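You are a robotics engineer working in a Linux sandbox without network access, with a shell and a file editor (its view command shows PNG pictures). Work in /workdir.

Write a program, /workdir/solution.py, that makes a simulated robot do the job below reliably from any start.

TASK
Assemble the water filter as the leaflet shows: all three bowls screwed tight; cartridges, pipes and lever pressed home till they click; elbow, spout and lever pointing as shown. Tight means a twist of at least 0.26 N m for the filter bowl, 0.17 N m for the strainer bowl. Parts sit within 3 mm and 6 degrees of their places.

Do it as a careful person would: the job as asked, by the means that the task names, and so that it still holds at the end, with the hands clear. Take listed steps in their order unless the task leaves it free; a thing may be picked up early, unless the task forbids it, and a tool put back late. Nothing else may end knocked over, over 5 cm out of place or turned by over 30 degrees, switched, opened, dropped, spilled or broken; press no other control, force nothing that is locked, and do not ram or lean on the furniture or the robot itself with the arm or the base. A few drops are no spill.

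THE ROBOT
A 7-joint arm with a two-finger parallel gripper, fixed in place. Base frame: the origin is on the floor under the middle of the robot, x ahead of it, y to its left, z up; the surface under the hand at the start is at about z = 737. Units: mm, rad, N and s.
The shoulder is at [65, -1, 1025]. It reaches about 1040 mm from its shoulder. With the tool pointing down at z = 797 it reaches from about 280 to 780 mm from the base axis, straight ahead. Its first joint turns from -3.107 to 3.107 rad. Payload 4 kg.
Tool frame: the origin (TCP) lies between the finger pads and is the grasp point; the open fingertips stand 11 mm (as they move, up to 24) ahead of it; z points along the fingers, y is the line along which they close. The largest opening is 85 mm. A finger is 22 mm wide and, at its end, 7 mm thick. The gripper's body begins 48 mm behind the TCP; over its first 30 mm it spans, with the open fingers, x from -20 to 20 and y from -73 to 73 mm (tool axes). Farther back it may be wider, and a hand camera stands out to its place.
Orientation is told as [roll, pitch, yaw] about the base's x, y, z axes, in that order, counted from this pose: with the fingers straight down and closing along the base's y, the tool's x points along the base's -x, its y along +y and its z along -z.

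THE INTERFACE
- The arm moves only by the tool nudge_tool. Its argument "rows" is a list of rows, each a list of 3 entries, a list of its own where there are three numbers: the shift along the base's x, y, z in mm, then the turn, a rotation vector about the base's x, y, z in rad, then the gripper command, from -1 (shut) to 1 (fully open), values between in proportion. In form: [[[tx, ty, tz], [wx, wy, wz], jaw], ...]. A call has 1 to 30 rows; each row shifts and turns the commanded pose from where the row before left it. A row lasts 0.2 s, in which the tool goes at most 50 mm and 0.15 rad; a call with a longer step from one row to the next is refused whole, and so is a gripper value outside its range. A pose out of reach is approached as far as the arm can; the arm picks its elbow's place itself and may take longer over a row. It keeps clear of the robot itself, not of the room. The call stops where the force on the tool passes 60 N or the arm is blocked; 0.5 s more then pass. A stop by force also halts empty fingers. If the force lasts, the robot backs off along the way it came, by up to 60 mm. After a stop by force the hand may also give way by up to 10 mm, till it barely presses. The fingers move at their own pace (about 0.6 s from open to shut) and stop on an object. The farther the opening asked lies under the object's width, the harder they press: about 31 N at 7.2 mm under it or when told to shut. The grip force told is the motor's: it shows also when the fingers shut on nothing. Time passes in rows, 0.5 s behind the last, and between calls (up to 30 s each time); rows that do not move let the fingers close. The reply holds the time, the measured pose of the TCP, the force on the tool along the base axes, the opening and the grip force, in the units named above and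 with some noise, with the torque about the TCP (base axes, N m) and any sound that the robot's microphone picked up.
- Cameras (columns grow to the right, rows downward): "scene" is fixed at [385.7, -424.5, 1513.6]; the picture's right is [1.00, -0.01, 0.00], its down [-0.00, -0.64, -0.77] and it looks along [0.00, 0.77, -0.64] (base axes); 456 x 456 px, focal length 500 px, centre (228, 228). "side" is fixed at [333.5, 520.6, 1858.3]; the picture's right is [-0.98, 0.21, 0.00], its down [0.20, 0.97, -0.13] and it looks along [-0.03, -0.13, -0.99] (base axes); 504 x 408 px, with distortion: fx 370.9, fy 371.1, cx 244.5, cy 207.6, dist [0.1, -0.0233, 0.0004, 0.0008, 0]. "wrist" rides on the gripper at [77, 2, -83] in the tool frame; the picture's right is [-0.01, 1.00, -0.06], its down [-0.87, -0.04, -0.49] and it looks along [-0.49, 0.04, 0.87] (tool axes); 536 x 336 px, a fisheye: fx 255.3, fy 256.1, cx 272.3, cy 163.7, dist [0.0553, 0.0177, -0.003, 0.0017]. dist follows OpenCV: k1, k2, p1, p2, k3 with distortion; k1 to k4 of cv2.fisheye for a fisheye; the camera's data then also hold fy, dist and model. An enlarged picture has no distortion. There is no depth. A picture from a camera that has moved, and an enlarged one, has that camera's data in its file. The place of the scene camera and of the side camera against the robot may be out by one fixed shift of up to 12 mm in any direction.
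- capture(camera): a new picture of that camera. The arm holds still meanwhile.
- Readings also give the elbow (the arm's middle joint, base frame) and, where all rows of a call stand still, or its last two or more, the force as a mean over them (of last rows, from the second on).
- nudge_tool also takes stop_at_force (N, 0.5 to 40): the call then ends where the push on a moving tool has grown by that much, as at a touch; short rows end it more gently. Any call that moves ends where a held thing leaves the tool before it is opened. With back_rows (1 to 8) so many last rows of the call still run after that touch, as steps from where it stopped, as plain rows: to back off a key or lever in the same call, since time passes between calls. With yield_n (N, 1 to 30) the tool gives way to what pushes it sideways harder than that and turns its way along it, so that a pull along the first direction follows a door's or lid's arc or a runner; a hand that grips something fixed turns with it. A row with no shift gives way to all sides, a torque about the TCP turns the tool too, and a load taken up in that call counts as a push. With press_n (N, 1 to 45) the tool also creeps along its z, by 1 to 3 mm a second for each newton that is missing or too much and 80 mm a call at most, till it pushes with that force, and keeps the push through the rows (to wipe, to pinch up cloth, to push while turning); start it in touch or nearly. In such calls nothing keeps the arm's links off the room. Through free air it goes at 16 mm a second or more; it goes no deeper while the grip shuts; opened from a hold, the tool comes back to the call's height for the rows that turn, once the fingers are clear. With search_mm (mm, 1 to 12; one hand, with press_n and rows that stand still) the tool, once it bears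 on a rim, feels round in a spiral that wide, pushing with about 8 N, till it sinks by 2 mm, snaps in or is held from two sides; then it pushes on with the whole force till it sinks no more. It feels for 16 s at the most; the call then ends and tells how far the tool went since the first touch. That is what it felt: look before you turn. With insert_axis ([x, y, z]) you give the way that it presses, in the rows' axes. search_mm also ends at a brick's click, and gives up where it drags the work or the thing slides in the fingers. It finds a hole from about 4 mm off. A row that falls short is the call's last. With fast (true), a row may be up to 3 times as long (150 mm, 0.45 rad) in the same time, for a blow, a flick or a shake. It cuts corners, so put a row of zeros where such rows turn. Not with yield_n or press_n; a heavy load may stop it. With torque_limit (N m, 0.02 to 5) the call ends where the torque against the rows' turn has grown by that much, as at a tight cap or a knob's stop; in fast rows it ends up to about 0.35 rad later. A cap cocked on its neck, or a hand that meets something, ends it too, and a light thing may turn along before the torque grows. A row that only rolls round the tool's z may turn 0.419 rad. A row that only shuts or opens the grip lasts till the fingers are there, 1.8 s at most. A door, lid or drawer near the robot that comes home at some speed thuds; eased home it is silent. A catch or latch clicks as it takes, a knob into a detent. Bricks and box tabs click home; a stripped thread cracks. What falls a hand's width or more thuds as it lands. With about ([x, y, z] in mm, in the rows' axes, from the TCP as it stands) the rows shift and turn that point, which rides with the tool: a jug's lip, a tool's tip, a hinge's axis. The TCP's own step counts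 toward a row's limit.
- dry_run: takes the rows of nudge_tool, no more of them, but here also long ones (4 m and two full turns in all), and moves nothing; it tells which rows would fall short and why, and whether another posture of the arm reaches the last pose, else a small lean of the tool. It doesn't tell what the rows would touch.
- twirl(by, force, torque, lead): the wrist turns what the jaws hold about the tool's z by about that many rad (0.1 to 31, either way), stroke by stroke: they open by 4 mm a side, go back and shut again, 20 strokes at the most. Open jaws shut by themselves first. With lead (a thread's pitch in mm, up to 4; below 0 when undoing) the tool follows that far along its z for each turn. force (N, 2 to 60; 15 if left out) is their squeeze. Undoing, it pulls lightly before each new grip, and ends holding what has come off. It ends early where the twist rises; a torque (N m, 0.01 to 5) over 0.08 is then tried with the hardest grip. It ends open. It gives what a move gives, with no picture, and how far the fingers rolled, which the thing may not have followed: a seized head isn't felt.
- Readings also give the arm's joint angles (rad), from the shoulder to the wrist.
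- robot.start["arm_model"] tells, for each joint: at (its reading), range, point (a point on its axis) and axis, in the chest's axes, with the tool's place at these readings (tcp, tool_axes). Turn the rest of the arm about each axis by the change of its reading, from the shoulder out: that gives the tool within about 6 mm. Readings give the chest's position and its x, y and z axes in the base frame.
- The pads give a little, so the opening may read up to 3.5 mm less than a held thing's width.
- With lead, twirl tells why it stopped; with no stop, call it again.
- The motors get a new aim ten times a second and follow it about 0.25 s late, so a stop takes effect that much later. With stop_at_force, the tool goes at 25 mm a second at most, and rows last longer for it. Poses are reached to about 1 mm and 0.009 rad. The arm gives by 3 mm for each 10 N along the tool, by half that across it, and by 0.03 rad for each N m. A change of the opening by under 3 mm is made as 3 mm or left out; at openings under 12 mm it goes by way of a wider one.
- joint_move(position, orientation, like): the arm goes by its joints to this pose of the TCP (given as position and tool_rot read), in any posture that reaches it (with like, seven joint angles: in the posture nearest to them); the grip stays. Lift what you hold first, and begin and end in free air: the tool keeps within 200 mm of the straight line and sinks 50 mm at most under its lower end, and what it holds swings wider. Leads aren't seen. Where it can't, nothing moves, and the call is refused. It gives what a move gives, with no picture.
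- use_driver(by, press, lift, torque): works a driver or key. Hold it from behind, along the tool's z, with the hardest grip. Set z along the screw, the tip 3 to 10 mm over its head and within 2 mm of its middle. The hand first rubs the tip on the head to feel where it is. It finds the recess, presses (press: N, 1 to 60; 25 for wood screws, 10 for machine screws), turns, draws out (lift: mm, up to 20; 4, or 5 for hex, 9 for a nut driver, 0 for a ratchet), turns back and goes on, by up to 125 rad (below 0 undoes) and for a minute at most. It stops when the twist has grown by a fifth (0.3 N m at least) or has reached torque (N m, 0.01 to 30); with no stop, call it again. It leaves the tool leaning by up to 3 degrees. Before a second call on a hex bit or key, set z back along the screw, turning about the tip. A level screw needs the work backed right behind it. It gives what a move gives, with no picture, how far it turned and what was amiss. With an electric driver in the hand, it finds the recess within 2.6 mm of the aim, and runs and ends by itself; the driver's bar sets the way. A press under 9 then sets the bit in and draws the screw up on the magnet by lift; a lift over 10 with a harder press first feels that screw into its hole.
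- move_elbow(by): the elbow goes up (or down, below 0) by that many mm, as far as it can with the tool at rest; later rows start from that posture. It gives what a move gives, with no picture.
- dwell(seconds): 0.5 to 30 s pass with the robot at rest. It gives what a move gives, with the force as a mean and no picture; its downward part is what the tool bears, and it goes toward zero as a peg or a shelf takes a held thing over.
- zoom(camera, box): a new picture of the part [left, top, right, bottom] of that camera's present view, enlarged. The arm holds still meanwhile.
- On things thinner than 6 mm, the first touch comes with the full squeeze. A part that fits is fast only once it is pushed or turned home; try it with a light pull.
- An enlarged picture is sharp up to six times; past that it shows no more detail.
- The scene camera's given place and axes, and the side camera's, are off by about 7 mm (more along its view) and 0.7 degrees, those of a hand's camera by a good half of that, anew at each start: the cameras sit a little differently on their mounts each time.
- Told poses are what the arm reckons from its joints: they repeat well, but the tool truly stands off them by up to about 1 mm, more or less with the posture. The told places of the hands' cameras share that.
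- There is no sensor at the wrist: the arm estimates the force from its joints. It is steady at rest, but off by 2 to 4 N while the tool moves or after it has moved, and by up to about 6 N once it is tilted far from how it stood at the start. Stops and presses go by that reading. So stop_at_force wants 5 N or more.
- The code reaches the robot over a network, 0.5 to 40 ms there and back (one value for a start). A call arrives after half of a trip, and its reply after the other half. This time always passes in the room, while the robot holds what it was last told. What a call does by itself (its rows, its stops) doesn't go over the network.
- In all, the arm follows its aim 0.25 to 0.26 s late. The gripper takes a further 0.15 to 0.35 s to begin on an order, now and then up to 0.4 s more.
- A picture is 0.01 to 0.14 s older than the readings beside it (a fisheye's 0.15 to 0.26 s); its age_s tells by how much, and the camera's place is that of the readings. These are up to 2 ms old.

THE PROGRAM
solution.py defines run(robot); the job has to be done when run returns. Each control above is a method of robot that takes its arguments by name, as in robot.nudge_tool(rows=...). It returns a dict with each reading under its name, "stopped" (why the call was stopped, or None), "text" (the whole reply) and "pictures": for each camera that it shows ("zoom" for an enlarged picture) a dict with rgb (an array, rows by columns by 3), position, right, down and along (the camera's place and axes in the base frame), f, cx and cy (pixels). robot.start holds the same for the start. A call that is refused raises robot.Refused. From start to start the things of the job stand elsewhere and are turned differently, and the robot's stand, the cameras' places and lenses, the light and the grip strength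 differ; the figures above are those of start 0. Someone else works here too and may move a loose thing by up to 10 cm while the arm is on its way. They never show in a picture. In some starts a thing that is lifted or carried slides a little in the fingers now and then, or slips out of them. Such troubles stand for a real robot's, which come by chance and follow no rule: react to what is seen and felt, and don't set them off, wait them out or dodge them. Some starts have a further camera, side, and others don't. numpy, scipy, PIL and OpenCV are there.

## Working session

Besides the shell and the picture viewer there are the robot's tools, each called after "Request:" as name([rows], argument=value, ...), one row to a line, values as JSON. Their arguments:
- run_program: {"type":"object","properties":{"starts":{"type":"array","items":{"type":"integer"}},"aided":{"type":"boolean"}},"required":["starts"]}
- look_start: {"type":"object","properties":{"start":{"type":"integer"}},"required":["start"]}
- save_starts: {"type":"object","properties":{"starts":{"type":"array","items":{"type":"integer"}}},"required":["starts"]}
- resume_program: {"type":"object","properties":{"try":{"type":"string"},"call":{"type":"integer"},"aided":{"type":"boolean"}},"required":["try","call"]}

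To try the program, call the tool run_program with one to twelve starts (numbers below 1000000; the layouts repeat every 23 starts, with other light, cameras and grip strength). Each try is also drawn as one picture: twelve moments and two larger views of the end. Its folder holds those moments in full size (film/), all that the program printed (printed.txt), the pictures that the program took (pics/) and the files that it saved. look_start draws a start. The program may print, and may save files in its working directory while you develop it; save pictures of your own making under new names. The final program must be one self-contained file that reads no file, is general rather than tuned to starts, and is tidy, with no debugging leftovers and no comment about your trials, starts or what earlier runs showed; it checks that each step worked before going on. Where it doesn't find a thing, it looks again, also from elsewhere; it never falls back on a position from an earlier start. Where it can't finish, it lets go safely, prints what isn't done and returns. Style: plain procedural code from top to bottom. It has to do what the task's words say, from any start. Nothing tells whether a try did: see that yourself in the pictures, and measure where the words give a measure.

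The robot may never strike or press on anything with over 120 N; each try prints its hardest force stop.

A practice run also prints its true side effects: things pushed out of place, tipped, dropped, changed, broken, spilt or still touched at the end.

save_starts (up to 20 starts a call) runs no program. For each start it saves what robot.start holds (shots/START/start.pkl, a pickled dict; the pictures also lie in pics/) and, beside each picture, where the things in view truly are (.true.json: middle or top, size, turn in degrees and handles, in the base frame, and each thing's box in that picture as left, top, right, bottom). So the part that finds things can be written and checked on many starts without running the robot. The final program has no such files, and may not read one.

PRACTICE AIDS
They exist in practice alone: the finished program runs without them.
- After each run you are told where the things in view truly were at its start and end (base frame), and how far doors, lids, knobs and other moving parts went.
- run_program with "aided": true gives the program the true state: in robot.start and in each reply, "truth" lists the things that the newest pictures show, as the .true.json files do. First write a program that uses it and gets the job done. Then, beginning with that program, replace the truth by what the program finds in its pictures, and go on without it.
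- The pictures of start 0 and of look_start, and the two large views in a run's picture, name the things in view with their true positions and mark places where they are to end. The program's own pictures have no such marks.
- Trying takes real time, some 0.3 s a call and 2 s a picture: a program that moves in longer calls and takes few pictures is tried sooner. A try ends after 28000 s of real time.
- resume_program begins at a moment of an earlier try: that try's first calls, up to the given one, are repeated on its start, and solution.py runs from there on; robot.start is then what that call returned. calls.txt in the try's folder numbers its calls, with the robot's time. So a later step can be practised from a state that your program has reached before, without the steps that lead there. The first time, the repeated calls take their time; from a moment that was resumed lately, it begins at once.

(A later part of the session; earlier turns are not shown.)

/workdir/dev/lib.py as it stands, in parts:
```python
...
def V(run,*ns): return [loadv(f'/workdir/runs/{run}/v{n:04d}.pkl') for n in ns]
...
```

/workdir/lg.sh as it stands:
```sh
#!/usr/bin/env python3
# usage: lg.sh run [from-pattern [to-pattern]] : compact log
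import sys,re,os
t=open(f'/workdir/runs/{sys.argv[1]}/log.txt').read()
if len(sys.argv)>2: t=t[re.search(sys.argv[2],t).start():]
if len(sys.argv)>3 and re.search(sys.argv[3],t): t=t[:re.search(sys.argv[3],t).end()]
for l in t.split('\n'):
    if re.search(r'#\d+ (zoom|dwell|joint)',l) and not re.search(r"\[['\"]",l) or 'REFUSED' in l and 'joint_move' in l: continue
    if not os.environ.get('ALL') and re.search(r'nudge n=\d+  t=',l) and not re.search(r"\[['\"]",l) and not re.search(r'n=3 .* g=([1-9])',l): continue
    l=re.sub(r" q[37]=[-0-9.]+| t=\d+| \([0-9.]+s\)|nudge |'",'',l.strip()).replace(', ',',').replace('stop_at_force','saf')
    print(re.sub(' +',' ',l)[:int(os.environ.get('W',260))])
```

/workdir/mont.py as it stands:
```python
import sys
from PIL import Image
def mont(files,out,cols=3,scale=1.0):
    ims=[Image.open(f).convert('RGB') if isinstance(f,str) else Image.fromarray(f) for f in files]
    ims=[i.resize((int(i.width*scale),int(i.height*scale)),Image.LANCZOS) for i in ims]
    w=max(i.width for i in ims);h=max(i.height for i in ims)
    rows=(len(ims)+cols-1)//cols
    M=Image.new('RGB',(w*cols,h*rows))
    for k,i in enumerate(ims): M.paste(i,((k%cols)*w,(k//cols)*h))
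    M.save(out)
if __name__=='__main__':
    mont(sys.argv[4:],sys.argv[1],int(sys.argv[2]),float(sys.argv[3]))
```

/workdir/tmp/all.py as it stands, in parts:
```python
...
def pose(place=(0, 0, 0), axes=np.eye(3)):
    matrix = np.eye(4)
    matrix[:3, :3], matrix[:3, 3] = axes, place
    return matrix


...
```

```bash
cd /workdir && for s in 0 3 5; do echo "=== $s"; ./lg.sh 017_start$s 'checkpoint 11' | head -36 | cut -c1-210; done
```

```text
=== 0
checkpoint 11 700 real 2305
fit inspect v[706,709] q=0.71 d=[ 0.4 -0. 0.3] rot=[-0.0,-0.0,0.02]
> plan_moves curved spout [(0.0,tilt 0 w 12,True)] @709
fit reach_for v[714] q=0.73 d=[-0.2 -0.2 -0. ] rot=[0.0,-0.0,-0.0]
#715 n=6 {saf: 9} p=[545.1,211.2,871.7] F=[-0.4,-1.3,0.0] M=[0.19,0.06,0.15] w=34.0 g=0.1 
#716 n=3 p=[545.2,211.3,872.0] F=[-0.52,-1.05,0.13] M=[0.17,-0.01,0.17] w=11.8 g=31.3 
fit see_in_hand v[721,722] q=0.70 d=[-4.5 5. 11.8] rot=[-0.07,-0.06,-0.0]
fit see_in_hand v[725,726] q=0.73 d=[ 6.2 -5.8 -1.5] rot=[0.08,0.09,0.0]
fit see_in_hand v[729,730] q=0.68 d=[-3.8 3.7 9.5] rot=[-0.06,-0.07,-0.0]
fit see_in_hand v[733,734] q=0.67 d=[ 1.9 -1.9 -2.9] rot=[0.05,0.05,-0.0]
> hover None @734
> put_on_seat False foot [ 5.7 0.4 71.8] @734
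> hover None @734
fit see_in_hand v[737,738] q=0.67 d=[ 0.1 0.1 -12.4] rot=[0.0,-0.0,-0.0]
fit see_in_hand v[741,742] q=0.69 d=[-0.1 0.3 -5.1] rot=[0.0,-0.0,-0.01]
fit see_in_hand v[745,746] q=0.72 d=[-0.2 0.2 5.1] rot=[-0.0,0.0,-0.01]
fit see_in_hand v[749,750] q=0.70 d=[-0.4 0.2 -0.4] rot=[-0.0,-0.0,-0.01]
#751 n=2 {saf: 8} p=[152.8,640.3,873.5] F=[2.0,1.8,-0.2] M=[-0.36,0.0,0.25] w=11.8 g=31.0 
#752 n=5 {saf: 7} p=[152.9,640.1,868.6] F=[0.5,-0.8,-1.1] M=[-0.02,-0.24,0.28] w=11.8 g=30.9 
> lay_down None @754
fit recheck curved spout v[757] q=0.14 d=[ 0. -0.3 0. ] rot=[0.0,-0.0,0.02]
fit inspect v[760,763] q=0.14 d=[-0.3 8.6 -0.2] rot=[0.01,-0.0,-0.1]
> inspect curved spout False @763
fit inspect v[769,772] q=0.69 d=[ 3.5 -3. -0.6] rot=[0.01,0.01,0.01]
> plan_moves curved spout [(2.9,tilt 90 w 12,True)] @772
fit reach_for v[776] q=0.72 d=[-0.1 0.1 0. ] rot=[-0.0,0.0,-0.0]
#777 n=6 {saf: 9} p=[90.2,596.0,766.2] F=[-0.2,0.1,-0.6] M=[-0.07,-0.09,0.24] w=34.4 g=0.1 
#778 n=3 p=[90.2,596.0,766.1] F=[-0.55,0.23,-0.07] M=[-0.1,-0.18,0.25] w=11.8 g=30.9 
#785 n=3 p=[155.3,445.5,963.6] F=[0.8,0.7,-2.5] M=[0.01,-0.54,-0.02] w=11.5 g=30.5 
fit see_in_hand v[790,791] q=0.76 d=[-0.3 0.6 0.4] rot=[-0.0,-0.0,0.01]
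fit track_manifold v[792,793] q=0.78 d=[-0. -0.2 -0. ] rot=[-0.0,0.0,0.0]
#794 n=2 {saf: 9} p=[166.6,424.3,868.6] F=[2.6,1.7,-1.2] M=[-0.17,-0.32,0.02] w=11.5 g=31.2 
#795 n=1 {saf: 9} p=[166.6,425.0,864.1] F=[2.0,1.1,-2.0] M=[-0.08,-0.5,0.14] w=11.5 g=31.0 
#796 n=20 {saf: 7} p=[167.3,424.8,844.1] F=[4.4,0.0,-0.6] M=[-0.18,-0.69,0.35] w=11.5 g=30.7 
> put_on_seat True foot [-0.7 -0.8 36.3] @796
#805 n=4 p=[143.6,336.1,967.7] F=[1.5,-1.8,-0.7] M=[0.04,-0.25,0.14] w=34.4 g=0.1 [heard: thud,thud]
=== 3
checkpoint 11 736 real 2624
fit inspect v[742,745] q=0.60 d=[ 2.5 2.8 -0. ] rot=[-0.02,0.0,0.04]
> plan_moves curved spout [(2.0,tilt 60 w 12,True)] @745
fit reach_for v[750] q=0.38 d=[ 0.3 -0.2 -0. ] rot=[-0.0,-0.0,0.0]
#751 n=5 {saf: 9} p=[762.8,192.4,828.6] F=[-0.1,2.1,-2.9] M=[-0.05,-0.06,0.01] w=34.0 g=0.1 
#752 n=3 p=[762.3,193.5,829.8] F=[-0.77,2.13,-1.83] M=[0.06,-0.03,-0.02] w=11.6 g=50.6 
fit see_in_hand v[756,757] q=0.63 d=[-2.8 -3.3 4.7] rot=[0.09,-0.06,-0.01]
fit see_in_hand v[760,761] q=0.69 d=[ 0.4 0.4 -3. ] rot=[0.0,-0.01,-0.01]
fit track_manifold v[762,763] q=0.70 d=[ 0.9 -0.1 0. ] rot=[-0.0,-0.0,0.0]
#764 n=2 {saf: 9} p=[591.3,250.9,888.3] F=[-1.7,2.2,-2.3] M=[-0.19,-0.03,-0.17] w=11.6 g=50.9 
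#765 n=1 {saf: 9} p=[591.9,250.7,883.3] F=[-1.4,3.9,-2.3] M=[-0.33,0.0,-0.26] w=11.6 g=50.8 
#766 n=19 {saf: 7} p=[592.3,251.2,879.5] F=[-0.5,2.1,-2.4] M=[-0.12,-0.16,-0.08] w=11.6 g=50.5 ["stopped in row 10: the force on the tool changed by as much as was asked; the commanded pose now lies on the rows
fit see_in_hand v[770,771] q=0.70 d=[ 1.3 0.7 -0. ] rot=[-0.0,0.01,-0.0]
fit track_manifold v[772,773] q=0.70 d=[-0.1 -0.1 0. ] rot=[-0.0,0.0,-0.0]
#774 n=2 {saf: 9} p=[590.8,250.3,887.5] F=[-2.0,3.9,-3.5] M=[-0.33,-0.27,-0.39] w=11.6 g=50.1 
#775 n=1 {saf: 9} p=[590.0,250.5,883.2] F=[-0.3,0.1,-3.8] M=[0.13,-0.2,-0.06] w=11.6 g=50.8 
#776 n=19 {saf: 7} p=[590.1,250.3,879.6] F=[-0.4,2.1,-1.5] M=[-0.11,-0.07,-0.16] w=11.6 g=50.9 ["stopped in row 9: the force on the tool changed by as much as was asked; the commanded pose now lies on the rows 
#777 n=2 {press_n: 8,insert_axis: [0,0,-1],search_mm: 3} p=[591.6,253.4,877.8] F=[-0.84,2.5,5.04] M=[-0.43,-0.03,-0.16] w=11.6 g=50.8 [the tool went since the first touch: [1.3,2.9,-1.7]]
fit see_in_hand v[781,782] q=0.60 d=[-0. 0.2 0.2] rot=[-0.01,-0.0,0.0]
fit track_manifold v[783,784] q=0.70 d=[0.4 0. 0. ] rot=[-0.0,-0.0,0.0]
#785 n=2 {saf: 9} p=[591.4,250.2,888.1] F=[-2.9,2.4,-4.2] M=[-0.09,-0.3,-0.23] w=11.6 g=50.7 
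#786 n=1 {saf: 9} p=[590.4,250.0,882.6] F=[-0.3,3.5,-2.2] M=[-0.31,0.03,-0.12] w=11.6 g=51.2 
#787 n=19 {saf: 7} p=[590.5,250.2,876.4] F=[-1.2,2.6,-1.3] M=[-0.31,0.04,-0.24] w=11.6 g=51.1 ["stopped in row 12: the force on the tool changed by as much as was asked; the commanded pose now lies on the rows 
#788 n=13 {saf: 16} p=[589.9,250.3,865.4] F=[0.0,3.4,-1.4] M=[-0.42,0.18,-0.1] w=11.6 g=50.9 
> put_on_seat True foot [-0.7 -1.2 38.1] @788
fit track_manifold v[799] q=0.70 d=[0.6 0.8 0. ] rot=[-0.0,-0.0,-0.0]
fit examine v[794,797,798] q=0.29 d=[ 0.1 -0.2 -0.4] rot=[0.0,0.0,0.01]
> examine curved spout False off [-0.7 -1.2] foot 38.1 tilt 0.3 yaw -0.2 @799
fit track_manifold v[807] q=0.70 d=[0.2 0.6 0. ] rot=[-0.0,0.0,-0.01]
fit examine v[802,805,806] q=0.29 d=[-0.2 0.2 0.2] rot=[0.0,-0.0,0.02]
> examine curved spout False off [-0.7 -1.2] foot 38.1 tilt 0.3 yaw -0.2 @807
fit recheck curved spout v[810] q=0.49 d=[-0.5 -0.3 -0. ] rot=[-0.0,-0.0,0.01]
fit inspect v[813,816] q=0.34 d=[-0.5 0.9 0. ] rot=[-0.01,-0.01,0.02]
> inspect curved spout False @816
fit inspect v[822,825] q=0.34 d=[5.9 8.9 0.5] rot=[-0.01,-0.0,-0.13]
> inspect curved spout False @825
=== 5
checkpoint 11 640 real 2379
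fit inspect v[647,650] q=0.72 d=[2. 0.6 1. ] rot=[-0.0,0.01,0.05]
> plan_moves curved spout [(0.1,tilt 15 w 12,True)] @650
fit reach_for v[655] q=0.64 d=[-0. -0.1 -0. ] rot=[-0.0,0.0,0.0]
#656 n=5 {saf: 9} p=[770.1,28.1,884.3] F=[-0.1,-0.6,-0.3] M=[-0.01,0.14,0.08] w=33.9 g=0.0 
#657 n=3 p=[770.4,28.0,884.3] F=[0.6,-0.44,-0.03] M=[0.11,0.09,0.04] w=12.0 g=70.8 
fit see_in_hand v[661,662] q=0.70 d=[-3.4 4.6 0.8] rot=[-0.06,-0.05,0.01]
fit see_in_hand v[665,666] q=0.70 d=[ 0.5 -0.2 -0.4] rot=[-0.0,0.0,0.01]
fit track_manifold v[667,668] q=0.71 d=[ 0.7 -0.3 0. ] rot=[-0.0,-0.0,-0.0]
#669 n=2 {saf: 9} p=[607.4,102.4,944.7] F=[-0.6,0.0,0.2] M=[-0.03,0.07,-0.02] w=12.0 g=71.0 
#670 n=1 {saf: 9} p=[607.0,101.9,939.9] F=[0.1,0.5,-0.6] M=[-0.15,0.16,0.04] w=12.0 g=70.3 
#671 n=20 {saf: 7} p=[607.4,101.7,933.8] F=[0.3,0.3,0.1] M=[-0.04,0.17,-0.04] w=12.0 g=70.8 ["stopped in row 12: the force on the tool changed by as much as was asked; the commanded pose now lies on the rows li
#672 n=14 {saf: 16} p=[607.5,101.6,933.8] F=[0.3,0.3,1.1] M=[0.04,0.22,-0.04] w=12.0 g=70.4 ["stopped in row 13: the force on the tool changed by as much as was asked; the commanded pose now lies on the rows li
fit see_in_hand v[676,677] q=0.71 d=[ 0.1 -0. -0. ] rot=[-0.0,-0.0,0.0]
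fit track_manifold v[678,679] q=0.71 d=[-0. -0.1 0. ] rot=[-0.0,-0.0,-0.0]
#680 n=2 {saf: 9} p=[607.1,102.1,945.0] F=[-0.3,0.7,0.2] M=[-0.05,0.09,-0.07] w=12.0 g=70.5 
#681 n=1 {saf: 9} p=[607.0,102.3,940.0] F=[-0.5,0.7,0.2] M=[-0.09,0.16,0.0] w=12.0 g=70.7 
#682 n=20 {saf: 7} p=[607.3,102.5,933.8] F=[-0.5,0.8,1.1] M=[-0.08,0.12,0.06] w=12.0 g=71.0 ["stopped in row 12: the force on the tool changed by as much as was asked; the commanded pose now lies on the rows li
#683 n=14 {saf: 16} p=[607.2,102.9,933.9] F=[-0.6,0.7,1.0] M=[-0.14,0.07,0.0] w=12.0 g=70.9 ["stopped in row 14: the force on the tool changed by as much as was asked; the commanded pose now lies on the rows li
fit see_in_hand v[687,688] q=0.70 d=[-0.1 -0.2 -0. ] rot=[-0.0,-0.01,0.0]
fit track_manifold v[689,690] q=0.70 d=[-0. 0.1 0. ] rot=[-0.0,-0.0,-0.0]
#691 n=2 {saf: 9} p=[607.0,102.6,945.2] F=[-0.6,0.3,-0.8] M=[-0.17,-0.03,0.07] w=12.0 g=70.6 
#692 n=1 {saf: 9} p=[607.2,102.5,940.1] F=[-0.1,0.7,-1.4] M=[-0.11,0.06,0.04] w=12.0 g=70.7 
#693 n=20 {saf: 7} p=[607.1,102.0,933.7] F=[0.1,0.5,0.5] M=[-0.03,0.15,-0.05] w=12.0 g=70.9 ["stopped in row 12: the force on the tool changed by as much as was asked; the commanded pose now lies on the rows li
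#694 n=13 {saf: 16} p=[608.1,102.2,933.6] F=[0.3,-0.3,1.2] M=[-0.01,0.16,0.0] w=12.0 g=70.8 ["stopped in row 12: the force on the tool changed by as much as was asked; the commanded pose now lies on the rows li
fit see_in_hand v[698,699] q=0.74 d=[ 0. -0.1 0.1] rot=[0.01,-0.0,0.01]
fit track_manifold v[700,701] q=0.72 d=[ 0. -0.1 0. ] rot=[-0.0,-0.0,0.0]
#702 n=2 {saf: 9} p=[607.0,103.0,944.9] F=[-0.3,1.0,0.1] M=[-0.05,-0.03,-0.01] w=12.0 g=70.6 
#703 n=1 {saf: 9} p=[607.2,103.1,940.0] F=[-0.2,0.3,-0.6] M=[0.01,0.08,-0.09] w=12.0 g=70.9 
#704 n=20 {saf: 7} p=[606.9,103.1,933.9] F=[-0.2,0.0,-0.1] M=[0.05,0.16,0.01] w=12.0 g=71.1 ["stopped in row 13: the force on the tool changed by as much as was asked; the commanded pose now lies on the rows li
#705 n=14 {saf: 16} p=[607.8,103.5,934.0] F=[0.8,-0.6,-0.2] M=[0.12,0.29,-0.05] w=12.0 g=70.5 ["stopped in row 13: the force on the tool changed by as much as was asked; the commanded pose now lies on the rows 
> put_on_seat False foot [-0.8 0.6 67.6] @706
> hover None @706
fit see_in_hand v[710,711] q=0.69 d=[ 1.6 -2.5 -3.4] rot=[0.04,0.05,-0.02]
fit see_in_hand v[714,715] q=0.70 d=[-0.3 0.2 0.4] rot=[-0.0,0.0,-0.01]
#716 n=2 {saf: 8} p=[247.4,558.4,893.0] F=[-0.1,1.9,-0.2] M=[-0.29,0.17,0.01] w=12.0 g=70.6 Exception ignored on flushing sys.stdout:
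BrokenPipeError: [Errno 32] Broken pipe
```

```bash
cd /workdir && python mont.py tmp/m.png 4 0.7 runs/017_start5/f0665.jpg runs/017_start5/f0666.jpg runs/017_start5/f0667.jpg runs/017_start5/f0668.jpg runs/017_start0/f0721.jpg runs/017_start0/f0722.jpg runs/017_start0/f0725.jpg runs/017_start0/f0726.jpg && cat src/60_kit.py
```

```text
# ---------------------------------------------------------------- the shapes of the kit
#
# A part's frame has its origin under the part's foot and z up, as it sits on the manifold.
# A piece of a part has solids, sharp edges (point, tangent) and round flanks (point on the axis, axis, radius).

def spaced(start, end, step=2.0):
    count = int(np.linalg.norm(np.subtract(end, start)) / step) + 1
    return np.linspace(start, end, 2 * count + 1)[1::2]


def rim(middle, radius, axis=Z):
    around = ring_points(1, 0, int(radius * 2) + 10) @ frame(axis, Y).T
    return Record(solids=[], edges=np.hstack([middle + radius * around, np.cross(axis, around)]), flanks=[])


def rod(start, end, radius):
    axis = unit(np.subtract(end, start))
    return Record(solids=[cylinder(start, end, radius)], edges=[],
                  flanks=[[*point, *axis, radius] for point in spaced(start, end)])


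def tube(line, radius):
    return [rod(start, end, radius) for start, end in zip(line, line[1:])]


def bend(middle, radius, first, last, count):
    return [np.add(middle, [-radius * np.cos(a), 0, radius * np.sin(a)]) for a in np.linspace(first, last, count)]


def block(low, high, step=2.0):
    corners = np.where(lattice(*[(0, 2)] * 3), high, low)
    edges = [[*point, *unit(b - a)] for a in corners for b in corners if (a != b).sum() == 1 and (b >= a).all()
             for point in spaced(a, b, step)]
    return Record(solids=[box(np.eye(4), low, high)], edges=edges, flanks=[])


def shape(scale, pieces, colour, spots, rests, usual=(0,), **more):
    """A kind of part at the kit's scale. Its colour shows at the spots; a rest is a turn and its middle's height."""
    solids = [Record(round=s.round, into=pose(s.into[:3, 3] * scale, s.into[:3, :3]), half=s.half * scale)
              for piece in pieces for s in piece.solids]
    edges = np.array([e for piece in pieces for e in piece.edges]).reshape(-1, 6) * np.repeat([scale, 1], 3)
    flanks = np.array([f for piece in pieces for f in piece.flanks]).reshape(-1, 7) * np.repeat([scale, 1, scale], [3, 3, 1])
    spots = np.array(spots, float) * scale
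    middle = spots.mean(0)
    balls = np.vstack([np.pad(edges[::3, :3], ((0, 0), (0, 1))), flanks[flanks[:, 6] < 7 * scale][::3][:, [0, 1, 2, 6]]])
    return Record(solids=solids, edges=edges, flanks=flanks, colour=colour, spots=spots, middle=middle, balls=balls,
                  usual=usual, size=np.linalg.norm(balls[:, :3] - middle, axis=1).max(),
                  rests=[pose(Z * height * scale, turn(vector)) @ pose(-middle) for vector, height in rests], **more)


def kit_shapes(scale):
    quarter = np.pi / 2

    def can(pieces, colour, radius, height, usual=(0,)):
        rests = [(Y * quarter, radius), (Y * 0, height / 2), (Y * np.pi, height / 2)]
        return shape(scale, pieces, colour, spaced(Z * 4, Z * (height - 4), 6), rests, usual,
                     round=True, radius=radius * scale, height=height * scale)

    wall = [box(where, (23.1, -5.4, 0), (27.7, 5.4, 4)) for where in spins(np.eye(4), 16)]
    ring = [rim(Z * height, radius) for height in (0, 4) for radius in (22.9, 28.1)]
    ring.append(Record(solids=wall, edges=[], flanks=rod(Z * 0, Z * 4, 28.1).flanks))
    cartridge = [rim(Z * 0.5, 16), rod(Z * 0.5, Z * 20, 16), rim(Z * 19.8, 16), rod(Z * 20, Z * 88, 15.6),
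                 rim(Z * 87.7, 16), rod(Z * 88, Z * 93.8, 16), rim(Z * 93.8, 16)]
    bowl = [rim(Z * 0, 27.3), rod(Z * 0, Z * 16, 27.4), rim(Z * 16, 27.2), rod(Z * 16, Z * 105, 26.7),
            rim(Z * 105.2, 26.6)]
    strainer = [rim(Z * 0, 18.6), rod(Z * 0, Z * 16.3, 18.8), rim(Z * 16.3, 18.5), rod(Z * 16.3, Z * 53.3, 18.3),
                rim(Z * 53.4, 18.2)]
    gauze = [rim(Z * 0, 9.8), rod(Z * 0, Z * 43, 9.8), rim(Z * 43.8, 8.8)]
    link = tube([(-28, 0, 0), *bend((-14, 0, 44), 14, 0, quarter, 6), *bend((14, 0, 44), 14, quarter, np.pi, 6),
                 (28, 0, 0)], 6)
    spout = tube([(0, 0, 0), *bend((33, 0, 119), 33, 0, np.pi, 19), (66, 0, 108)], 6)
    elbow = [rim(Z * 0, 4.6), rod(Z * 2, Z * 34, 5.8), rim(Z * 35, 8.7), rod(Z * 35.5, Z * 53, 9), rim(Z * 55.9, 6.1),
             rod((9, 0, 46), (17, 0, 46), 7.2), rim((16.8, 0, 46), 7, X), rod((17, 0, 46), (36, 0, 46), 5.3),
             rim((37, 0, 46), 4.2, X)]
    lever = [rim(Z * 0, 11.9), rod(Z * 0, Z * 19, 11.9), rim(Z * 18.8, 11.9), rim(Z * 21, 10),
             block((11.2, -3.9, 13.5), (39.7, 3.9, 19))]
    rack = [block((-95, -55, 0), (95, 55, 22), 4.0), rim((70, -30, 22), 6.3)]
    manifold = [Record(solids=[box(np.eye(4), (-160, -66, 0), (160, 66, DECK))], edges=[], flanks=[])]
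    posts = [(place, 9.4, 9.4) for place in COLLETS] + [(place, 22.2, 17.2) for place in NECKS]
    for place, outer, inner in posts + [(STRAINER_NECK, 14.2, 10.5), (VALVE, 11.9, 11.9), (VALVE + 12.6 * Z, 3.75, 3.75)]:
        manifold += [rod((*place[:2], DECK), place, outer)] + [rim(place, radius) for radius in {outer, inner}]
    manifold += [rim(place, 5) for place in NECKS]
    return {
        "manifold": shape(scale, manifold, "blue", COLLETS, [], round=False),
        "seal ring": shape(scale, ring, "red", ring_points(25.4, 2, 16), [(Y * 0, 14 / scale + 2), (Y * 0, 2)],
                           round=True),
        "white cartridge": can(cartridge, "pale", 16, 95),
        "black cartridge": can(cartridge, "dark", 16, 95),
        "filter bowl": can(bowl, "blue", 27.4, 108),
        "strainer gauze": can(gauze, "grey", 9.8, 43.8, (1,)),
        "strainer bowl": can(strainer, "pale", 18.8, 56),
        "link pipe": shape(scale, link, "pale", spaced((-20, 0, 57), (20, 0, 57), 5), [(Y * 0, 61), (X * quarter, 6)],
                           round=False),
        "inlet elbow": shape(scale, elbow, "blue", [*spaced(Z * 2, Z * 54, 5), *spaced((8, 0, 46), (35, 0, 46), 5)],
                             [(X * 1.49, 8.2), (X * -1.49, 8.2)], (0, 1), round=False),
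        "tap lever": shape(scale, lever, "blue", [*ring_points(8, 16, 6), *spaced((12, 0, 16), (38, 0, 16), 5)],
                           [(Y * 0, 16), (X * np.pi, 5)], round=False),
        "curved spout": shape(scale, spout, "grey", bend((33, 0, 119), 33, 0, np.pi, 9),
                              [(Y * 0.03, 140.5), (X * quarter, 6), (X * -quarter, 6)], round=False),
        "pipe rack": shape(scale, rack, "wood", lattice((-80, 81, 32), (-45, 46, 30), (22, 23)), [(Y * 0, 22)],
                           round=False),
    }
```

View /workdir/tmp/m.png

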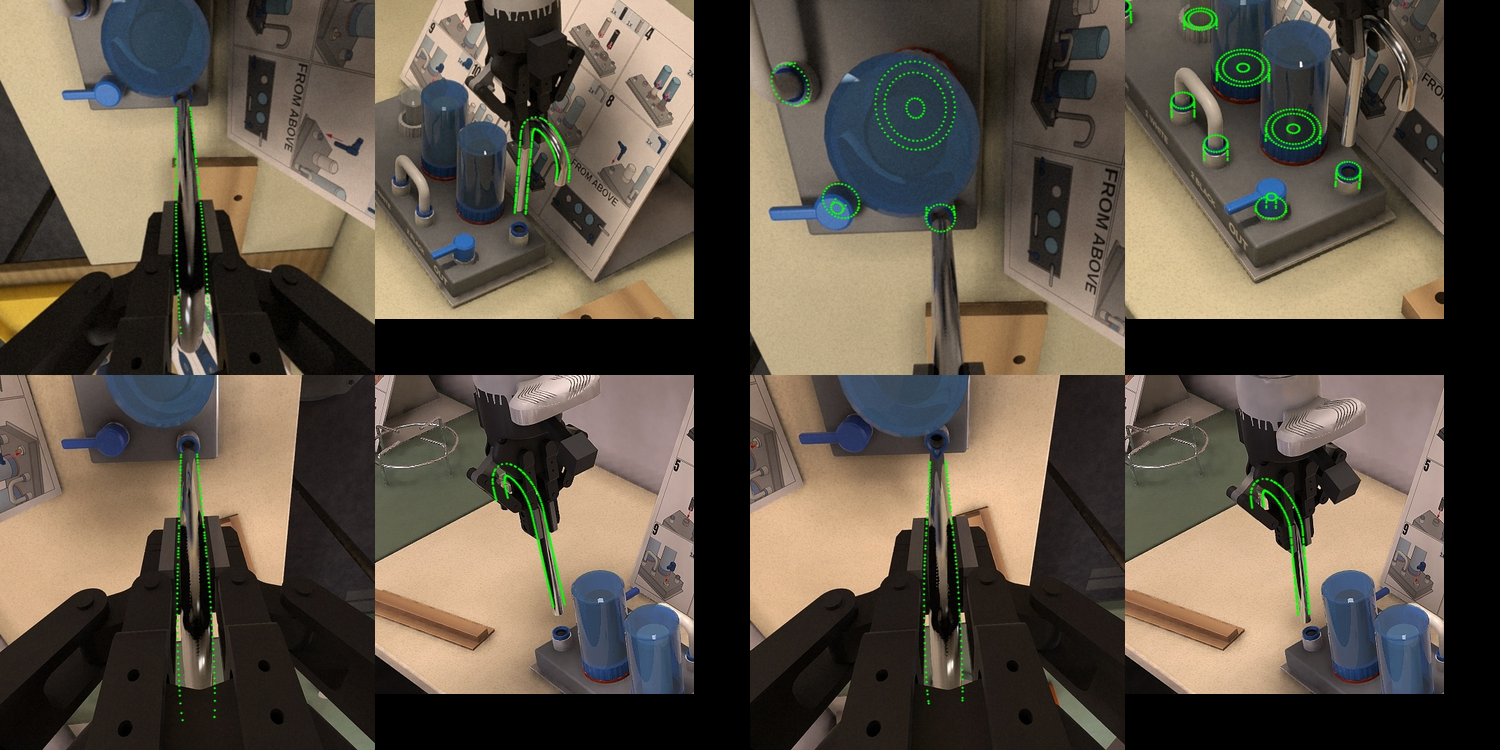

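```bash
cd /workdir && cat dev/lib.py && sed -n 1,100p src/70_find.py && cat src/40_edges.py
```

```text
import glob,os,pickle,sys,time,json
exec(''.join(open(f).read() for f in sorted(glob.glob('/workdir/src/*.py'))))
from PIL import Image
sys.path.insert(0,'/workdir')
from mont import mont
np.set_printoptions(precision=2,suppress=True,linewidth=170)
def loadv(f):
    d=pickle.load(open(f,'rb')); d['rgb']=cv2.imdecode(d['rgb'],1); d['file']=f; d.setdefault('arm',[]); return Record(**d)
def V(run,*ns): return [loadv(f'/workdir/runs/{run}/v{n:04d}.pkl') for n in ns]
def J(run,name):
    job=Record(**pickle.load(open(f'/workdir/runs/{run}/c_{name}.pkl','rb'))[1]); job.kinds=kit_shapes(job.scale)
    for p in job.parts.values(): p.kind=job.kinds[p.name.rstrip(' 12')]; set_pose(job,p,p.pose)
    return job
def views(run,tag=None):
    vs=[loadv(f) for f in sorted(glob.glob(f'/workdir/runs/{run}/v*.pkl'))]
    return [v for v in vs if tag is None or v.tag==tag or (isinstance(tag,tuple) and v.tag in tag)]
def label(im,t):
    im=im.copy(); cv2.putText(im,str(t),(4,16),0,.55,(255,255,0),1); return im
def cached(run):
    job=pickle.load(open('/workdir/tmp/cache.pkl','rb'))[run]; vs=views(run)
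    for v in vs: v.pose=v.told@job.correction
    return job,vs
RUNS=sorted((os.path.basename(d) for d in glob.glob('/workdir/runs/008*')),key=lambda s:int(s.split('start')[1])%23)
def ortho(v,P,lo,hi,res,step,gamma=.7):
    g=np.stack(np.meshgrid(np.arange(lo[0],hi[0],res),np.arange(hi[1],lo[1],-res),[0.]),-1)[:,:,0]
    im=sample(v.rgb,project(v,carry(P,g))); im=((im/255.)**gamma*255).astype('u1')
    for x in np.arange(np.ceil(lo[0]/step)*step,hi[0],step):
        for y in np.arange(np.ceil(lo[1]/step)*step,hi[1],step): cv2.circle(im,(int(round((x-lo[0])/res)),int(round((hi[1]-y)/res))),1,(255,255,0),-1)
        cv2.putText(im,'%d'%x,(int((x-lo[0])/res)-8,10),0,.33,(255,255,255))
    for y in np.arange(np.ceil(lo[1]/step)*step,hi[1],step): cv2.putText(im,'%d'%y,(0,int((hi[1]-y)/res)+3),0,.33,(255,255,255))
    return im
def room_others(job):
    L,w=job.leaflet; s=job.scale
    foot=pose(L[:3,3],frame(Z,L[:3,0]))
    return [box(L,[-.505*w,0,-3],[.505*w,.73*w,0]),box(foot,[-.505*w,0,0],[.505*w,.459*w,8]),box(job.manifold,np.array([-160,-66,0])*s,np.array([160,66,33])*s)]
def draw(v,kind,where,im=None,col=(0,255,0)):
    im=v.rgb.copy() if im is None else im
    for p in project(v,carry(where,outline(kind,where,v.pose[:3,3])[0])): cv2.circle(im,(int(p[0]*8),int(p[1]*8)),6,col,-1,cv2.LINE_AA,3)
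    return im
def crop(v,im,point,half,size=300):
    c=project(v,point); h=half/pixel_size(v,point); k=size/2/h
    return cv2.warpAffine(im,np.array([[k,0,size/2-k*c[0]],[0,k,size/2-k*c[1]]]),(size,size))
# ---------------------------------------------------------------- finding parts

COLOURS = ("red", "blue", "wood", "dark", "pale", "grey")
WAYS = 8  # edges are sorted into so many directions
ON_TABLE = (10, 10, 0.6, 0.008, 0.008, 0.3)  # how freely a part at rest may shift and turn in a fit


def outline(kind, where, eye):
    """The points of a part's edges that are seen from the eye, and their tangents, in the part's frame."""
    eye = carry(inverse(where), eye)
    middle, axis, radius = kind.flanks[:, :3], kind.flanks[:, 3:6], kind.flanks[:, 6:]
    aside = np.cross(axis, eye - middle)
    sine = np.minimum(radius / (np.linalg.norm(aside, axis=1, keepdims=True) + 1e-6), 1)
    near, aside = np.cross(unit(aside), axis) * sine, unit(aside) * np.sqrt(1 - sine ** 2)
    broadside = np.linalg.norm(np.cross(axis, unit(eye - middle)), axis=1) * np.sqrt(1 - sine[:, 0] ** 2)
    kept = np.arange(len(middle)) * 0.618 % 1 < 1.3 * broadside - 0.1
    edges = np.vstack([kind.edges] + [np.hstack([middle + radius * (near + side * aside), axis])[kept] for side in (-1, 1)])
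    edges = edges[~blocked(kind.solids, eye, edges[:, :3], -0.45)]
    return edges[:, :3], edges[:, 3:]


def drawn(view, where, points, tangents):
    """The pixels of edge points, and the edges' normals in the picture."""
    pixels = project(view, carry(where, points))
    return pixels, unit((project(view, carry(where, points + tangents)) - pixels)[:, ::-1] * [1, -1])


def seen_edges(view, kind, where, reach, others):
    """Points of a part's outline, where they are seen, the normals in mm a pixel, and how clear the edges are."""
    points, tangents = outline(kind, where, view.pose[:3, 3])
    world = carry(where, points)
    pixels, normals = drawn(view, where, points, tangents)
    size = pixel_size(view, world)
    offset, strength = nearest_edges(view, pixels, normals, np.clip(reach / size.mean(), 1.5, 40))
    shown = in_picture(view, pixels, 6) & ~hidden_by_hand(view, world) & ~blocked(others, view.pose[:3, 3], world, -1.0)
    found = points, pixels + normals * offset[:, None], normals * size[:, None], strength ** 2 / (strength ** 2 + 0.018 ** 2)
    return [column[shown] for column in found]


def fit_pose(views, kind, guess, freedom, others=(), about=None, reaches=(3.0, 2.0, 1.2, 0.8)):
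    """Fits a part's outline to the views. Gives its pose and the share of the outline that is seen there.

    `freedom` tells how far the part may well be shifted along and turned about the axes of the frame `about`.
    """
    about = pose(carry(guess, kind.middle)) if about is None else about
    within = inverse(about) @ guess

    def placed(x):
        return about @ pose(x[:3] * freedom[:3], turn(x[3:] * freedom[3:])) @ within

    def misses(x):
        where = placed(x)
        return np.concatenate([((project(view, carry(where, points)) - pixels) * normals).sum(1)
                               for view, (points, pixels, normals, _) in zip(views, seen)])

    x = np.zeros(6)
    for reach in reaches:
        seen = [seen_edges(view, kind, placed(x), reach, others) for view in views]
        clear = np.concatenate([edges[3] for edges in seen])
        if len(clear) < 12:
            return guess, 0.0
        grain = np.concatenate([np.linalg.norm(edges[2], axis=1) for edges in seen]) + 0.3
        slopes = np.column_stack([misses(x + step) - misses(x) for step in np.eye(6) * 1e-3]) * 1e3
        for _ in range(3):
            left = misses(x)
            weight = clear * (0.6 / grain / (1 + (left / (0.4 * reach)) ** 2)) ** 2
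            x = x - np.linalg.solve(slopes.T * weight @ slopes + np.eye(6), slopes.T @ (weight * left) + x)
    return placed(x), float((clear * np.exp(-0.5 * (misses(x) / grain) ** 2)).sum() / (len(clear) + 5))


def coarse_pixels(view, cell):
    return np.stack(np.meshgrid(np.arange(0, view.rgb.shape[1], cell), np.arange(0, view.rgb.shape[0], cell)), -1)


def edge_maps(view, cell):
    """Coarse maps of the picture's edges, one for each of the WAYS, with `cell` pixels to a cell."""
    image = tints(view)
    down, right = (slope / (image[..., :1] + 25) for slope in np.gradient(image, axis=(0, 1)))
    rises = [np.linalg.norm(right * np.cos(a) + down * np.sin(a), axis=2) for a in np.arange(WAYS) * np.pi / WAYS]
    rises = np.maximum(np.array(rises) - 1.5 * np.roll(rises, WAYS // 2, 0), 0) ** 2
    spread = np.ones((int(cell) * 2 + 1,) * 2)
    edges = [cv2.dilate((rise / (rise + 0.016 ** 2)).astype(np.float32), spread) for rise in rises]
    return np.array([sample(cv2.blur(edge - 0.5 * across, spread.shape), coarse_pixels(view, cell))
                     for edge, across in zip(edges, np.roll(edges, WAYS // 2, 0))])


def ways_of(normals):
    return np.round(np.arctan2(normals[:, 1], normals[:, 0]) * WAYS / np.pi).astype(int) % WAYS


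def fit_among(views, kind, poses, shifts, freedom, others=(), about=None):
    """As fit_pose, but starting from the first pose and from the likeliest of all the poses at all the shifts."""
    merit, count = np.zeros((len(poses), len(shifts))), np.full((len(poses), 1), 10)
    for view in views:
        cell = max(1.3 / pixel_size(view, carry(poses[0], kind.middle)), 1.0)
        maps = np.pad(edge_maps(view, cell), ((0, 0), (1, 1), (1, 1)), constant_values=0.15)
        for k, where in enumerate(poses):
            points, tangents = (column[::2] for column in outline(kind, where, view.pose[:3, 3]))
            world, (pixels, normals) = carry(where, points), drawn(view, where, points, tangents)
            shown = in_picture(view, pixels) & ~hidden_by_hand(view, world) & ~blocked(others, view.pose[:3, 3], world, -1.0)
# ---------------------------------------------------------------- edges and outlines

TINTS = np.array([[1 / 3, 1 / 3, 1 / 3], [1.0, -1.0, 0.0], [0.5, 0.5, -1.0]], np.float32)


def tints(view):
    """The picture as brightness, red against green, and yellow against blue."""
    if not hasattr(view, "tints"):
        view.tints = cv2.GaussianBlur(view.rgb.astype(np.float32), (0, 0), 1.0) @ TINTS.T
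    return view.tints


def sample(image, pixels):
    pixels = np.asarray(pixels, np.float32)
    flat = pixels.reshape(len(pixels), -1, 2)
    values = cv2.remap(image, flat[..., 0], flat[..., 1], cv2.INTER_LINEAR, borderMode=cv2.BORDER_REPLICATE)
    return values.reshape(pixels.shape[:-1] + image.shape[2:])


def in_picture(view, pixels, margin=4):
    return ((pixels > margin) & (pixels < np.array(view.rgb.shape[1::-1]) - 1 - margin)).all(-1)


def pixel_size(view, points):
    """The mm that one pixel covers at these points."""
    return np.maximum((points - view.pose[:3, 3]) @ view.pose[:3, 2], 1.0) / view.f


def nearest_edges(view, pixels, normals, reach, contrast=None):
    """For each pixel, how far along its normal the clearest edge within `reach` pixels lies, and its strength.

    With `contrast`, only a fall of that mix of the tints along the normal counts as an edge.
    """
    steps = np.arange(-np.ceil(reach) - 2, np.ceil(reach) + 2.1, 0.5)
    line = pixels[:, None] + normals[:, None] * steps[:, None]
    along = normals[:, None, ::-1] * [1.5, -1.5]
    profile = sum(sample(tints(view), line + k * along) for k in (-1, 0, 1)) / 3
    slope = (profile[:, 2:] - profile[:, :-2]) / (profile[..., :1].mean(1, keepdims=True) + 25)
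    strength = np.linalg.norm(slope, axis=-1) if contrast is None else np.maximum(-slope @ contrast, 0)
    before, middle, after = strength[:, :-2], strength[:, 1:-1], strength[:, 2:]
    merit = (middle >= before) * (middle > after) * np.sqrt(middle) * np.exp(-0.5 * (steps[2:-2] / reach) ** 2)
    rows, best = np.arange(len(pixels)), merit.argmax(1)
    before, middle, after = before[rows, best], middle[rows, best], after[rows, best]
    offset = steps[2:-2][best] + 0.25 * np.clip((after - before) / np.maximum(2 * middle - before - after, 1e-9), -1, 1)
    return offset, middle * (merit[rows, best] > 0)


def ring_points(radius, height, count=48):
    angles = np.arange(count) * 2 * np.pi / count
    return np.column_stack([radius * np.cos(angles), radius * np.sin(angles), np.full(count, height)])


def loop_normals(pixels):
    """Outward normals of a closed convex loop of pixels."""
    normals = unit((np.roll(pixels, -1, 0) - np.roll(pixels, 1, 0))[:, ::-1] * [1, -1])
    return normals * np.sign((normals * (pixels - pixels.mean(0))).sum())


def hidden_by_hand(view, points):
    tip, half = fingertip(view.opening), view.opening / 2
    pieces = [((-11, half + 1, tip - 38), (11, half + 9, tip)), ((-11, half + 1, tip - 38), (11, half + 16, tip - 12)),
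              ((-20, half + 1, tip - 62), (20, half + 34, tip - 38))]
    fingers = [box(view.tool @ pose(axes=turn(Z * side)), *piece) for side in (0, np.pi) for piece in pieces]
    body = [box(view.tool, (-20, -68, -90), (20, 68, -52)), cylinder(*carry(view.tool, [-75 * Z, -350 * Z]), 42)]
    return blocked(fingers + body + view.arm, view.pose[:3, 3], points, 1.5)
```

```bash
cd /workdir && cat > tmp/a.py <<'E'
exec(open('dev/lib.py').read())
for run,ns in (('017_start0',[714,721,725,729,733]),('017_start5',[655,661,665,676]),('017_start3',[750,756,760,770,781,794])):
    for n in ns:
        v=V(run,n); v=v[0] if isinstance(v,list) else v
        for t in v.truth:
            if 'spout' in t['name']: print(run,n,{k:t[k] for k in t if k not in ('name','boxes','box')}, v.pose[:3,3].round(1))
E
OMP_NUM_THREADS=1 python tmp/a.py
```

```text
017_start0 714 {'centre': [561.0, 186.0, 820.0], 'size': [79.0, 12.0, 159.0], 'yaw': -57.0, 'tilt': 2, 'foot_top_z': [739.0, 900.0]} [ 506.8  269.5 1015.8]
017_start0 721 {'centre': [167.0, 454.0, 896.0], 'size': [79.0, 12.0, 159.0], 'yaw': 135.0, 'tilt': 1, 'foot_top_z': [816.0, 976.0]} [ 239.4  382.  1029. ]
017_start0 725 {'centre': [167.0, 454.0, 884.0], 'size': [79.0, 12.0, 159.0], 'yaw': 135.0, 'tilt': 5, 'foot_top_z': [801.0, 967.0]} [ 248.4  373.  1006.6]
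017_start0 729 {'centre': [167.0, 454.0, 885.0], 'size': [79.0, 12.0, 159.0], 'yaw': 135.0, 'tilt': 2, 'foot_top_z': [805.0, 966.0]} [ 236.2  383.7 1020.7]
017_start0 733 {'centre': [166.0, 455.0, 875.0], 'size': [79.0, 12.0, 159.0], 'yaw': 135.0, 'tilt': 3, 'foot_top_z': [793.0, 957.0]} [ 243.2  377.1 1001.6]
017_start5 655 {'centre': [791.0, 3.0, 830.0], 'size': [80.0, 12.0, 160.0], 'yaw': -51.0, 'tilt': 2, 'foot_top_z': [749.0, 911.0]} [ 702.3  101.6 1007.1]
017_start5 661 {'centre': [625.0, 81.0, 905.0], 'size': [80.0, 12.0, 160.0], 'yaw': -50.0, 'tilt': 0, 'foot_top_z': [825.0, 986.0]} [ 534.2  181.4 1019.7]
017_start5 665 {'centre': [625.0, 80.0, 904.0], 'size': [80.0, 12.0, 160.0], 'yaw': -51.0, 'tilt': 4, 'foot_top_z': [822.0, 987.0]} [ 541.7  174.3 1028.6]
017_start5 676 {'centre': [625.0, 80.0, 904.0], 'size': [80.0, 12.0, 160.0], 'yaw': -51.0, 'tilt': 4, 'foot_top_z': [822.0, 987.0]} [ 542.1  174.5 1028.5]
017_start3 750 {'centre': [793.0, 178.0, 830.0], 'size': [77.0, 12.0, 156.0], 'yaw': -57.0, 'tilt': 1, 'foot_top_z': [752.0, 908.0]} [680.4 130.8 870.2]
017_start3 756 {'centre': [631.0, 247.0, 904.0], 'size': [77.0, 12.0, 156.0], 'yaw': -35.0, 'tilt': 1, 'foot_top_z': [826.0, 983.0]} [540.5 164.6 882.9]
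017_start3 760 {'centre': [625.0, 239.0, 900.0], 'size': [77.0, 12.0, 156.0], 'yaw': -49.0, 'tilt': 5, 'foot_top_z': [822.0, 978.0]} [515.5 181.1 890.4]
017_start3 770 {'centre': [625.0, 239.0, 903.0], 'size': [77.0, 12.0, 156.0], 'yaw': -48.0, 'tilt': 6, 'foot_top_z': [824.0, 981.0]} [516.  178.8 893.8]
017_start3 781 {'centre': [628.0, 242.0, 904.0], 'size': [77.0, 12.0, 156.0], 'yaw': -41.0, 'tilt': 9, 'foot_top_z': [826.0, 982.0]} [515.7 178.3 893.6]
017_start3 794 {'centre': [626.0, 237.0, 796.0], 'size': [77.0, 12.0, 156.0], 'yaw': -96.0, 'tilt': 127, 'foot_top_z': [744.0, 848.0]} [ 476.4  217.1 1043.9]
```

```bash
cd /workdir && python mont.py tmp/m.png 3 1.15 runs/017_start5/f0662.jpg runs/017_start5/f0666.jpg runs/017_start3/f0757.jpg runs/017_start3/f0756.jpg runs/017_start3/f0761.jpg runs/017_start3/f0750.jpg && sed -n 100,125p src/70_find.py && cat src/75_stock.py
```

```text
            shown = in_picture(view, pixels) & ~hidden_by_hand(view, world) & ~blocked(others, view.pose[:3, 3], world, -1.0)
            cells = np.round(project(view, world[shown] + shifts[:, None]) / cell) + 1
            cells = np.clip(cells, 0, np.array(maps.shape[:0:-1]) - 1).astype(int)
            merit[k] += maps[ways_of(normals[shown]), cells[..., 1], cells[..., 0]].sum(1)
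            count[k] += shown.sum()
    guesses = [poses[0]]
    for k in np.argsort(-(merit / count).ravel())[:40]:
        guess = shifted(poses[k // len(shifts)], shifts[k % len(shifts)])
        if len(guesses) < 6 and min(apart(kind, guess, other) for other in guesses) > 3.5:
            guesses.append(guess)
    fits = [fit_pose(views, kind, guess, freedom, others, about) for guess in guesses]
    return fits[int(np.argmax([share + 0.015 * (k == 0) for k, (_, share) in enumerate(fits)]))]


def apart(kind, one, other):
    """How far a part moves, at the most, from one pose to another."""
    points = np.array([kind.middle + Z * kind.size, kind.middle - Z * kind.size]) if kind.round else kind.balls[:, :3]
    return np.linalg.norm(carry(one, points) - carry(other, points), axis=1).max()


def cue_maps(job, view, others, cell):
    """The edge maps, and then maps of how well the picture shows each of the COLOURS."""
    image, grid = tints(view), coarse_pixels(view, cell)
    ground, coarse = on_level(view, grid, job.level + 5), sample(image, grid)
    hidden = hidden_by_hand(view, ground) | blocked(others, view.pose[:3, 3], ground, 2.0)
    hues = coarse[..., 1:] / (coarse[..., :1] + 12)
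# ---------------------------------------------------------------- keeping track of the parts

PIPES = {"link pipe": pose((-50, -30, 3)), "curved spout": pose((-40.5, 35, 2.5), turn(Y * 0.025))}  # in the rack
FLAT = (3, 3, 0.05, 0.001, 0.001, 0.05)  # the freedom of a thing that only slides on the table
SEEN = 0.45  # the least share of its outline by which a thing counts as seen


def solids_at(kind, where):
    return [Record(round=solid.round, half=solid.half, into=solid.into @ inverse(where)) for solid in kind.solids]


def set_pose(job, part, where):
    """Notes where a part is; None while it is held or lost."""
    part.pose = where
    job.solids[part.name] = [] if where is None else solids_at(part.kind, where)
    if where is not None:
        part.last = carry(where, part.kind.middle)


def screens_for(job, name):
    """All that may hide the thing of this name."""
    return job.screens + [solid for other in ("manifold", *job.parts) if other != name for solid in job.solids.get(other, [])]


def swivelled(kind, where, angles):
    return [turned_about(where, carry(where, kind.middle), Z * angle) for angle in angles]


def set_manifold(job, where):
    """Notes where the manifold is, and with it the parts that sit on it."""
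    for part in job.parts.values():
        if part.seated:
            set_pose(job, part, where @ inverse(job.manifold) @ part.pose)
    job.manifold = where
    job.solids["manifold"] = solids_at(job.kinds["manifold"], where)


def track_manifold(job, views):
    """Follows a small shift of the manifold. False if the views don't show it."""
    kind = job.kinds["manifold"]
    where, share = fit_among(views, kind, swivelled(kind, job.manifold, (0, -0.03, 0.03, -0.06, 0.06)),
                             lattice((-9, 10, 3), (-9, 10, 3), (0, 1)), FLAT, screens_for(job, "manifold"))
    if share > SEEN:
        set_manifold(job, pose([*where[:2, 3], job.level], frame(Z, where[:3, 0])))
    return share > SEEN


def refind_manifold(job):
    """Looks for the manifold from above, within a hand's width of where it was."""
    kind = job.kinds["manifold"]
    for lean in (0.35, 0.0):
        toward = Z - lean * job.worktop[:3, 1]
        view = look_at(job, on_manifold(job, 45 * Z), 260, 400, toward)
        if view and not track_manifold(job, [view]):
            where, share = fit_among([view], kind, swivelled(kind, job.manifold, np.arange(-0.8, 0.8, 0.03)),
                                     lattice((-105, 106, 3), (-105, 106, 3), (0, 1)), FLAT, job.screens)
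            if share > 0.35:
                set_manifold(job, where)
        view = look_at(job, on_manifold(job, 45 * Z), 160, 250, toward)
        if view and track_manifold(job, [view]):
            return True
    return False


def align_scene_camera(job):
    """Corrects the scene camera's pose, by the manifold as the hand's camera has measured it."""
    kind, told = job.kinds["manifold"], camera_pose(job.lenses["scene"])
    for places, radius, reach in (([0], 220, 45), ([-80, 80], 100, 3)):
        views = [snap_from_afar(job, on_manifold(job, (x, 0, 45)), radius) for x in places]
        shifts = lattice((-reach, reach + 1, 1.5), (-reach, reach + 1, 1.5), (0, 1)) @ told[:3, :3].T
        where, share = fit_among(views, kind, [job.manifold], shifts, (3, 3, 6, 0.006, 0.006, 0.006),
                                 screens_for(job, "manifold"), told)
        job.corrections["scene"] = inverse(told) @ job.manifold @ inverse(where) @ views[0].pose
    job.scene_aligned = share > SEEN


def leads_in(job, part, views):
    """The poses at which a part may be in some views, the likeliest first."""
    kind = part.kind
    rests = kind.rests if part.strayed else [kind.rests[k] for k in kind.usual]
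    others = job.screens + job.solids["manifold"] if part.name == "pipe rack" else screens_for(job, part.name)
    found = [lead for view in views for lead in search(job, view, kind, rests, others)]
    leads = []
    for merit, where in sorted(found, key=lambda lead: -lead[0]):
        if merit > 0.36 and all(np.linalg.norm(carry(where, kind.middle) - carry(lead, kind.middle)) > 20 for lead in leads):
            leads.append(where)
    return leads


def note_lead(job, part, where):
    """Notes where a loose part is; the rack takes its pipes along."""
    set_pose(job, part, where)
    if part.name == "pipe rack" and where is not None:
        for name, place in PIPES.items():
            if job.parts[name].racked:
                set_pose(job, job.parts[name], where @ pose(place[:3, 3] * job.scale, place[:3, :3]))


def take_stock(job, views):
    """Finds all the parts roughly, the plainest to see first."""
    job.kinds = kit_shapes(job.scale)
    for name in ("pipe rack", *PIPES, "seal ring 1", "seal ring 2", "filter bowl 1", "filter bowl 2", "black cartridge",
                 "inlet elbow", "tap lever", "white cartridge", "strainer gauze", "strainer bowl"):
        job.parts[name] = Record(name=name, kind=job.kinds[name.rstrip(" 12")], pose=None, last=None,
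                                 racked=name in PIPES, strayed=False, seated=False, fast=False, tries=0)
    set_manifold(job, job.manifold)
    for part in job.parts.values():
        if not part.racked:
            note_lead(job, part, next(iter(leads_in(job, part, views)), None))
    align_scene_camera(job)
    locate(job, job.parts["pipe rack"])
    del job.solids["unseen"]


def note_rail(job, part, view):
    """Notes the piece of rail on which a ring rests, by the run of the edges that show through the ring."""
    flat, _ = top_view(view, pose(part.pose[:3, 3]), (-20, -20), (20, 20), 0.5)
    back, right = np.gradient(flat, axis=(0, 1))
    inside = np.hypot(*np.mgrid[-20:20:0.5, -20:20:0.5]) < 19 * job.scale
    across = np.angle(((right + 1j * back) ** 2)[inside].sum()) / 2
    rail = pose(part.pose[:3, 3], turn(Z * across))
    job.solids["rail of " + part.name] = [box(rail, (-10, -48, -20), (10, 48, 0)), box(rail, (-22, -48, -20), (22, 48, -8))]


def close_views(job, part):
    """Two views of a part from near by."""
    middle, inward = part.last, -unit(part.last * [1, 1, 0])
    if part.name in PIPES and part.pose[2, 2] > 0.7:
        front = part.pose[:3, 1] * np.sign(part.pose[:3, 1] @ inward)
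        middle, sides = middle - 20 * Z, [Z + 0.9 * front + side * part.pose[:3, 0] for side in (-0.6, 0.6)]
    else:
        sides = [Z + 0.6 * inward, Z]
    size = min(part.kind.size, 60 if part.name in PIPES else 120)
    views = [look_at(job, middle, size + 25, max(210, 2.6 * size), side, screens=screens_for(job, part.name)) for side in sides]
    return [view for view in views if view]


def inspect(job, part):
    """Measures a loose part's pose from near by. False if it isn't there."""
    kind, views = part.kind, close_views(job, part)
    if not views:
        return False
    others, fits = screens_for(job, part.name), []
    for flip in (0, np.pi) if part.name == "pipe rack" or kind.round and abs(part.pose[2, 2]) < 0.5 else (0,):
        fits.append(fit_among(views, kind, swivelled(kind, part.pose, flip + np.array([0, -0.1, 0.1, -0.2, 0.2])),
                              lattice((-9, 10, 3), (-9, 10, 3), (0, 1)), (10, 10, 1, 0.03, 0.03, 0.3), others))
    where, share = max(fits, key=lambda fit: fit[1])
    if share > SEEN:
        note_lead(job, part, where)
        if "ring" in part.name and 7 < where[2, 3] - job.level < 20:
            note_rail(job, part, views[-1])
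    return share > SEEN


def recheck(job, view):
    """Finds anew those loose parts that a view no longer shows where they were."""
    missing = []
    for part in job.parts.values():
        if part.pose is not None and not part.seated and not part.racked:
            others, points = screens_for(job, part.name), carry(part.pose, part.kind.spots)
            shown = in_picture(view, project(view, points), 15) & ~hidden_by_hand(view, points)
            if (shown & ~blocked(others, view.pose[:3, 3], points)).mean() > 0.7:
                if fit_pose([view], part.kind, part.pose, ON_TABLE, others)[1] < 0.38:
                    missing.append((part, part.pose))
    for part, _ in missing:
        set_pose(job, part, None)
    for part, before in missing:
        leads = [lead for lead in leads_in(job, part, [view]) if np.linalg.norm(carry(lead, part.kind.middle) - part.last) < 130]
        note_lead(job, part, next(iter(leads), before))


def locate(job, part):
    """Measures where a loose part is now, and looks farther and farther round if it isn't where it was."""
    view = None if part.last is None else look_at(job, part.last, 215, 380, screens=job.screens)
    if view:
        recheck(job, view)
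    if part.pose is not None and inspect(job, part):
        return True
    if part.racked and locate(job, job.parts["pipe rack"]) and inspect(job, part):
        return True
    last, part.racked = part.last, False
    for lean in (None, 0.0, 0.45):
        if lean is None:
            views = [] if last is None else [look_at(job, last, 215, 380, screens=job.screens)]
        else:
            views, part.strayed = overview(job, lean), True
        for where in leads_in(job, part, [view for view in views if view])[:2 if lean is None else 4]:
            note_lead(job, part, where)
            if inspect(job, part):
                return True
    set_pose(job, part, None)
    return False
```

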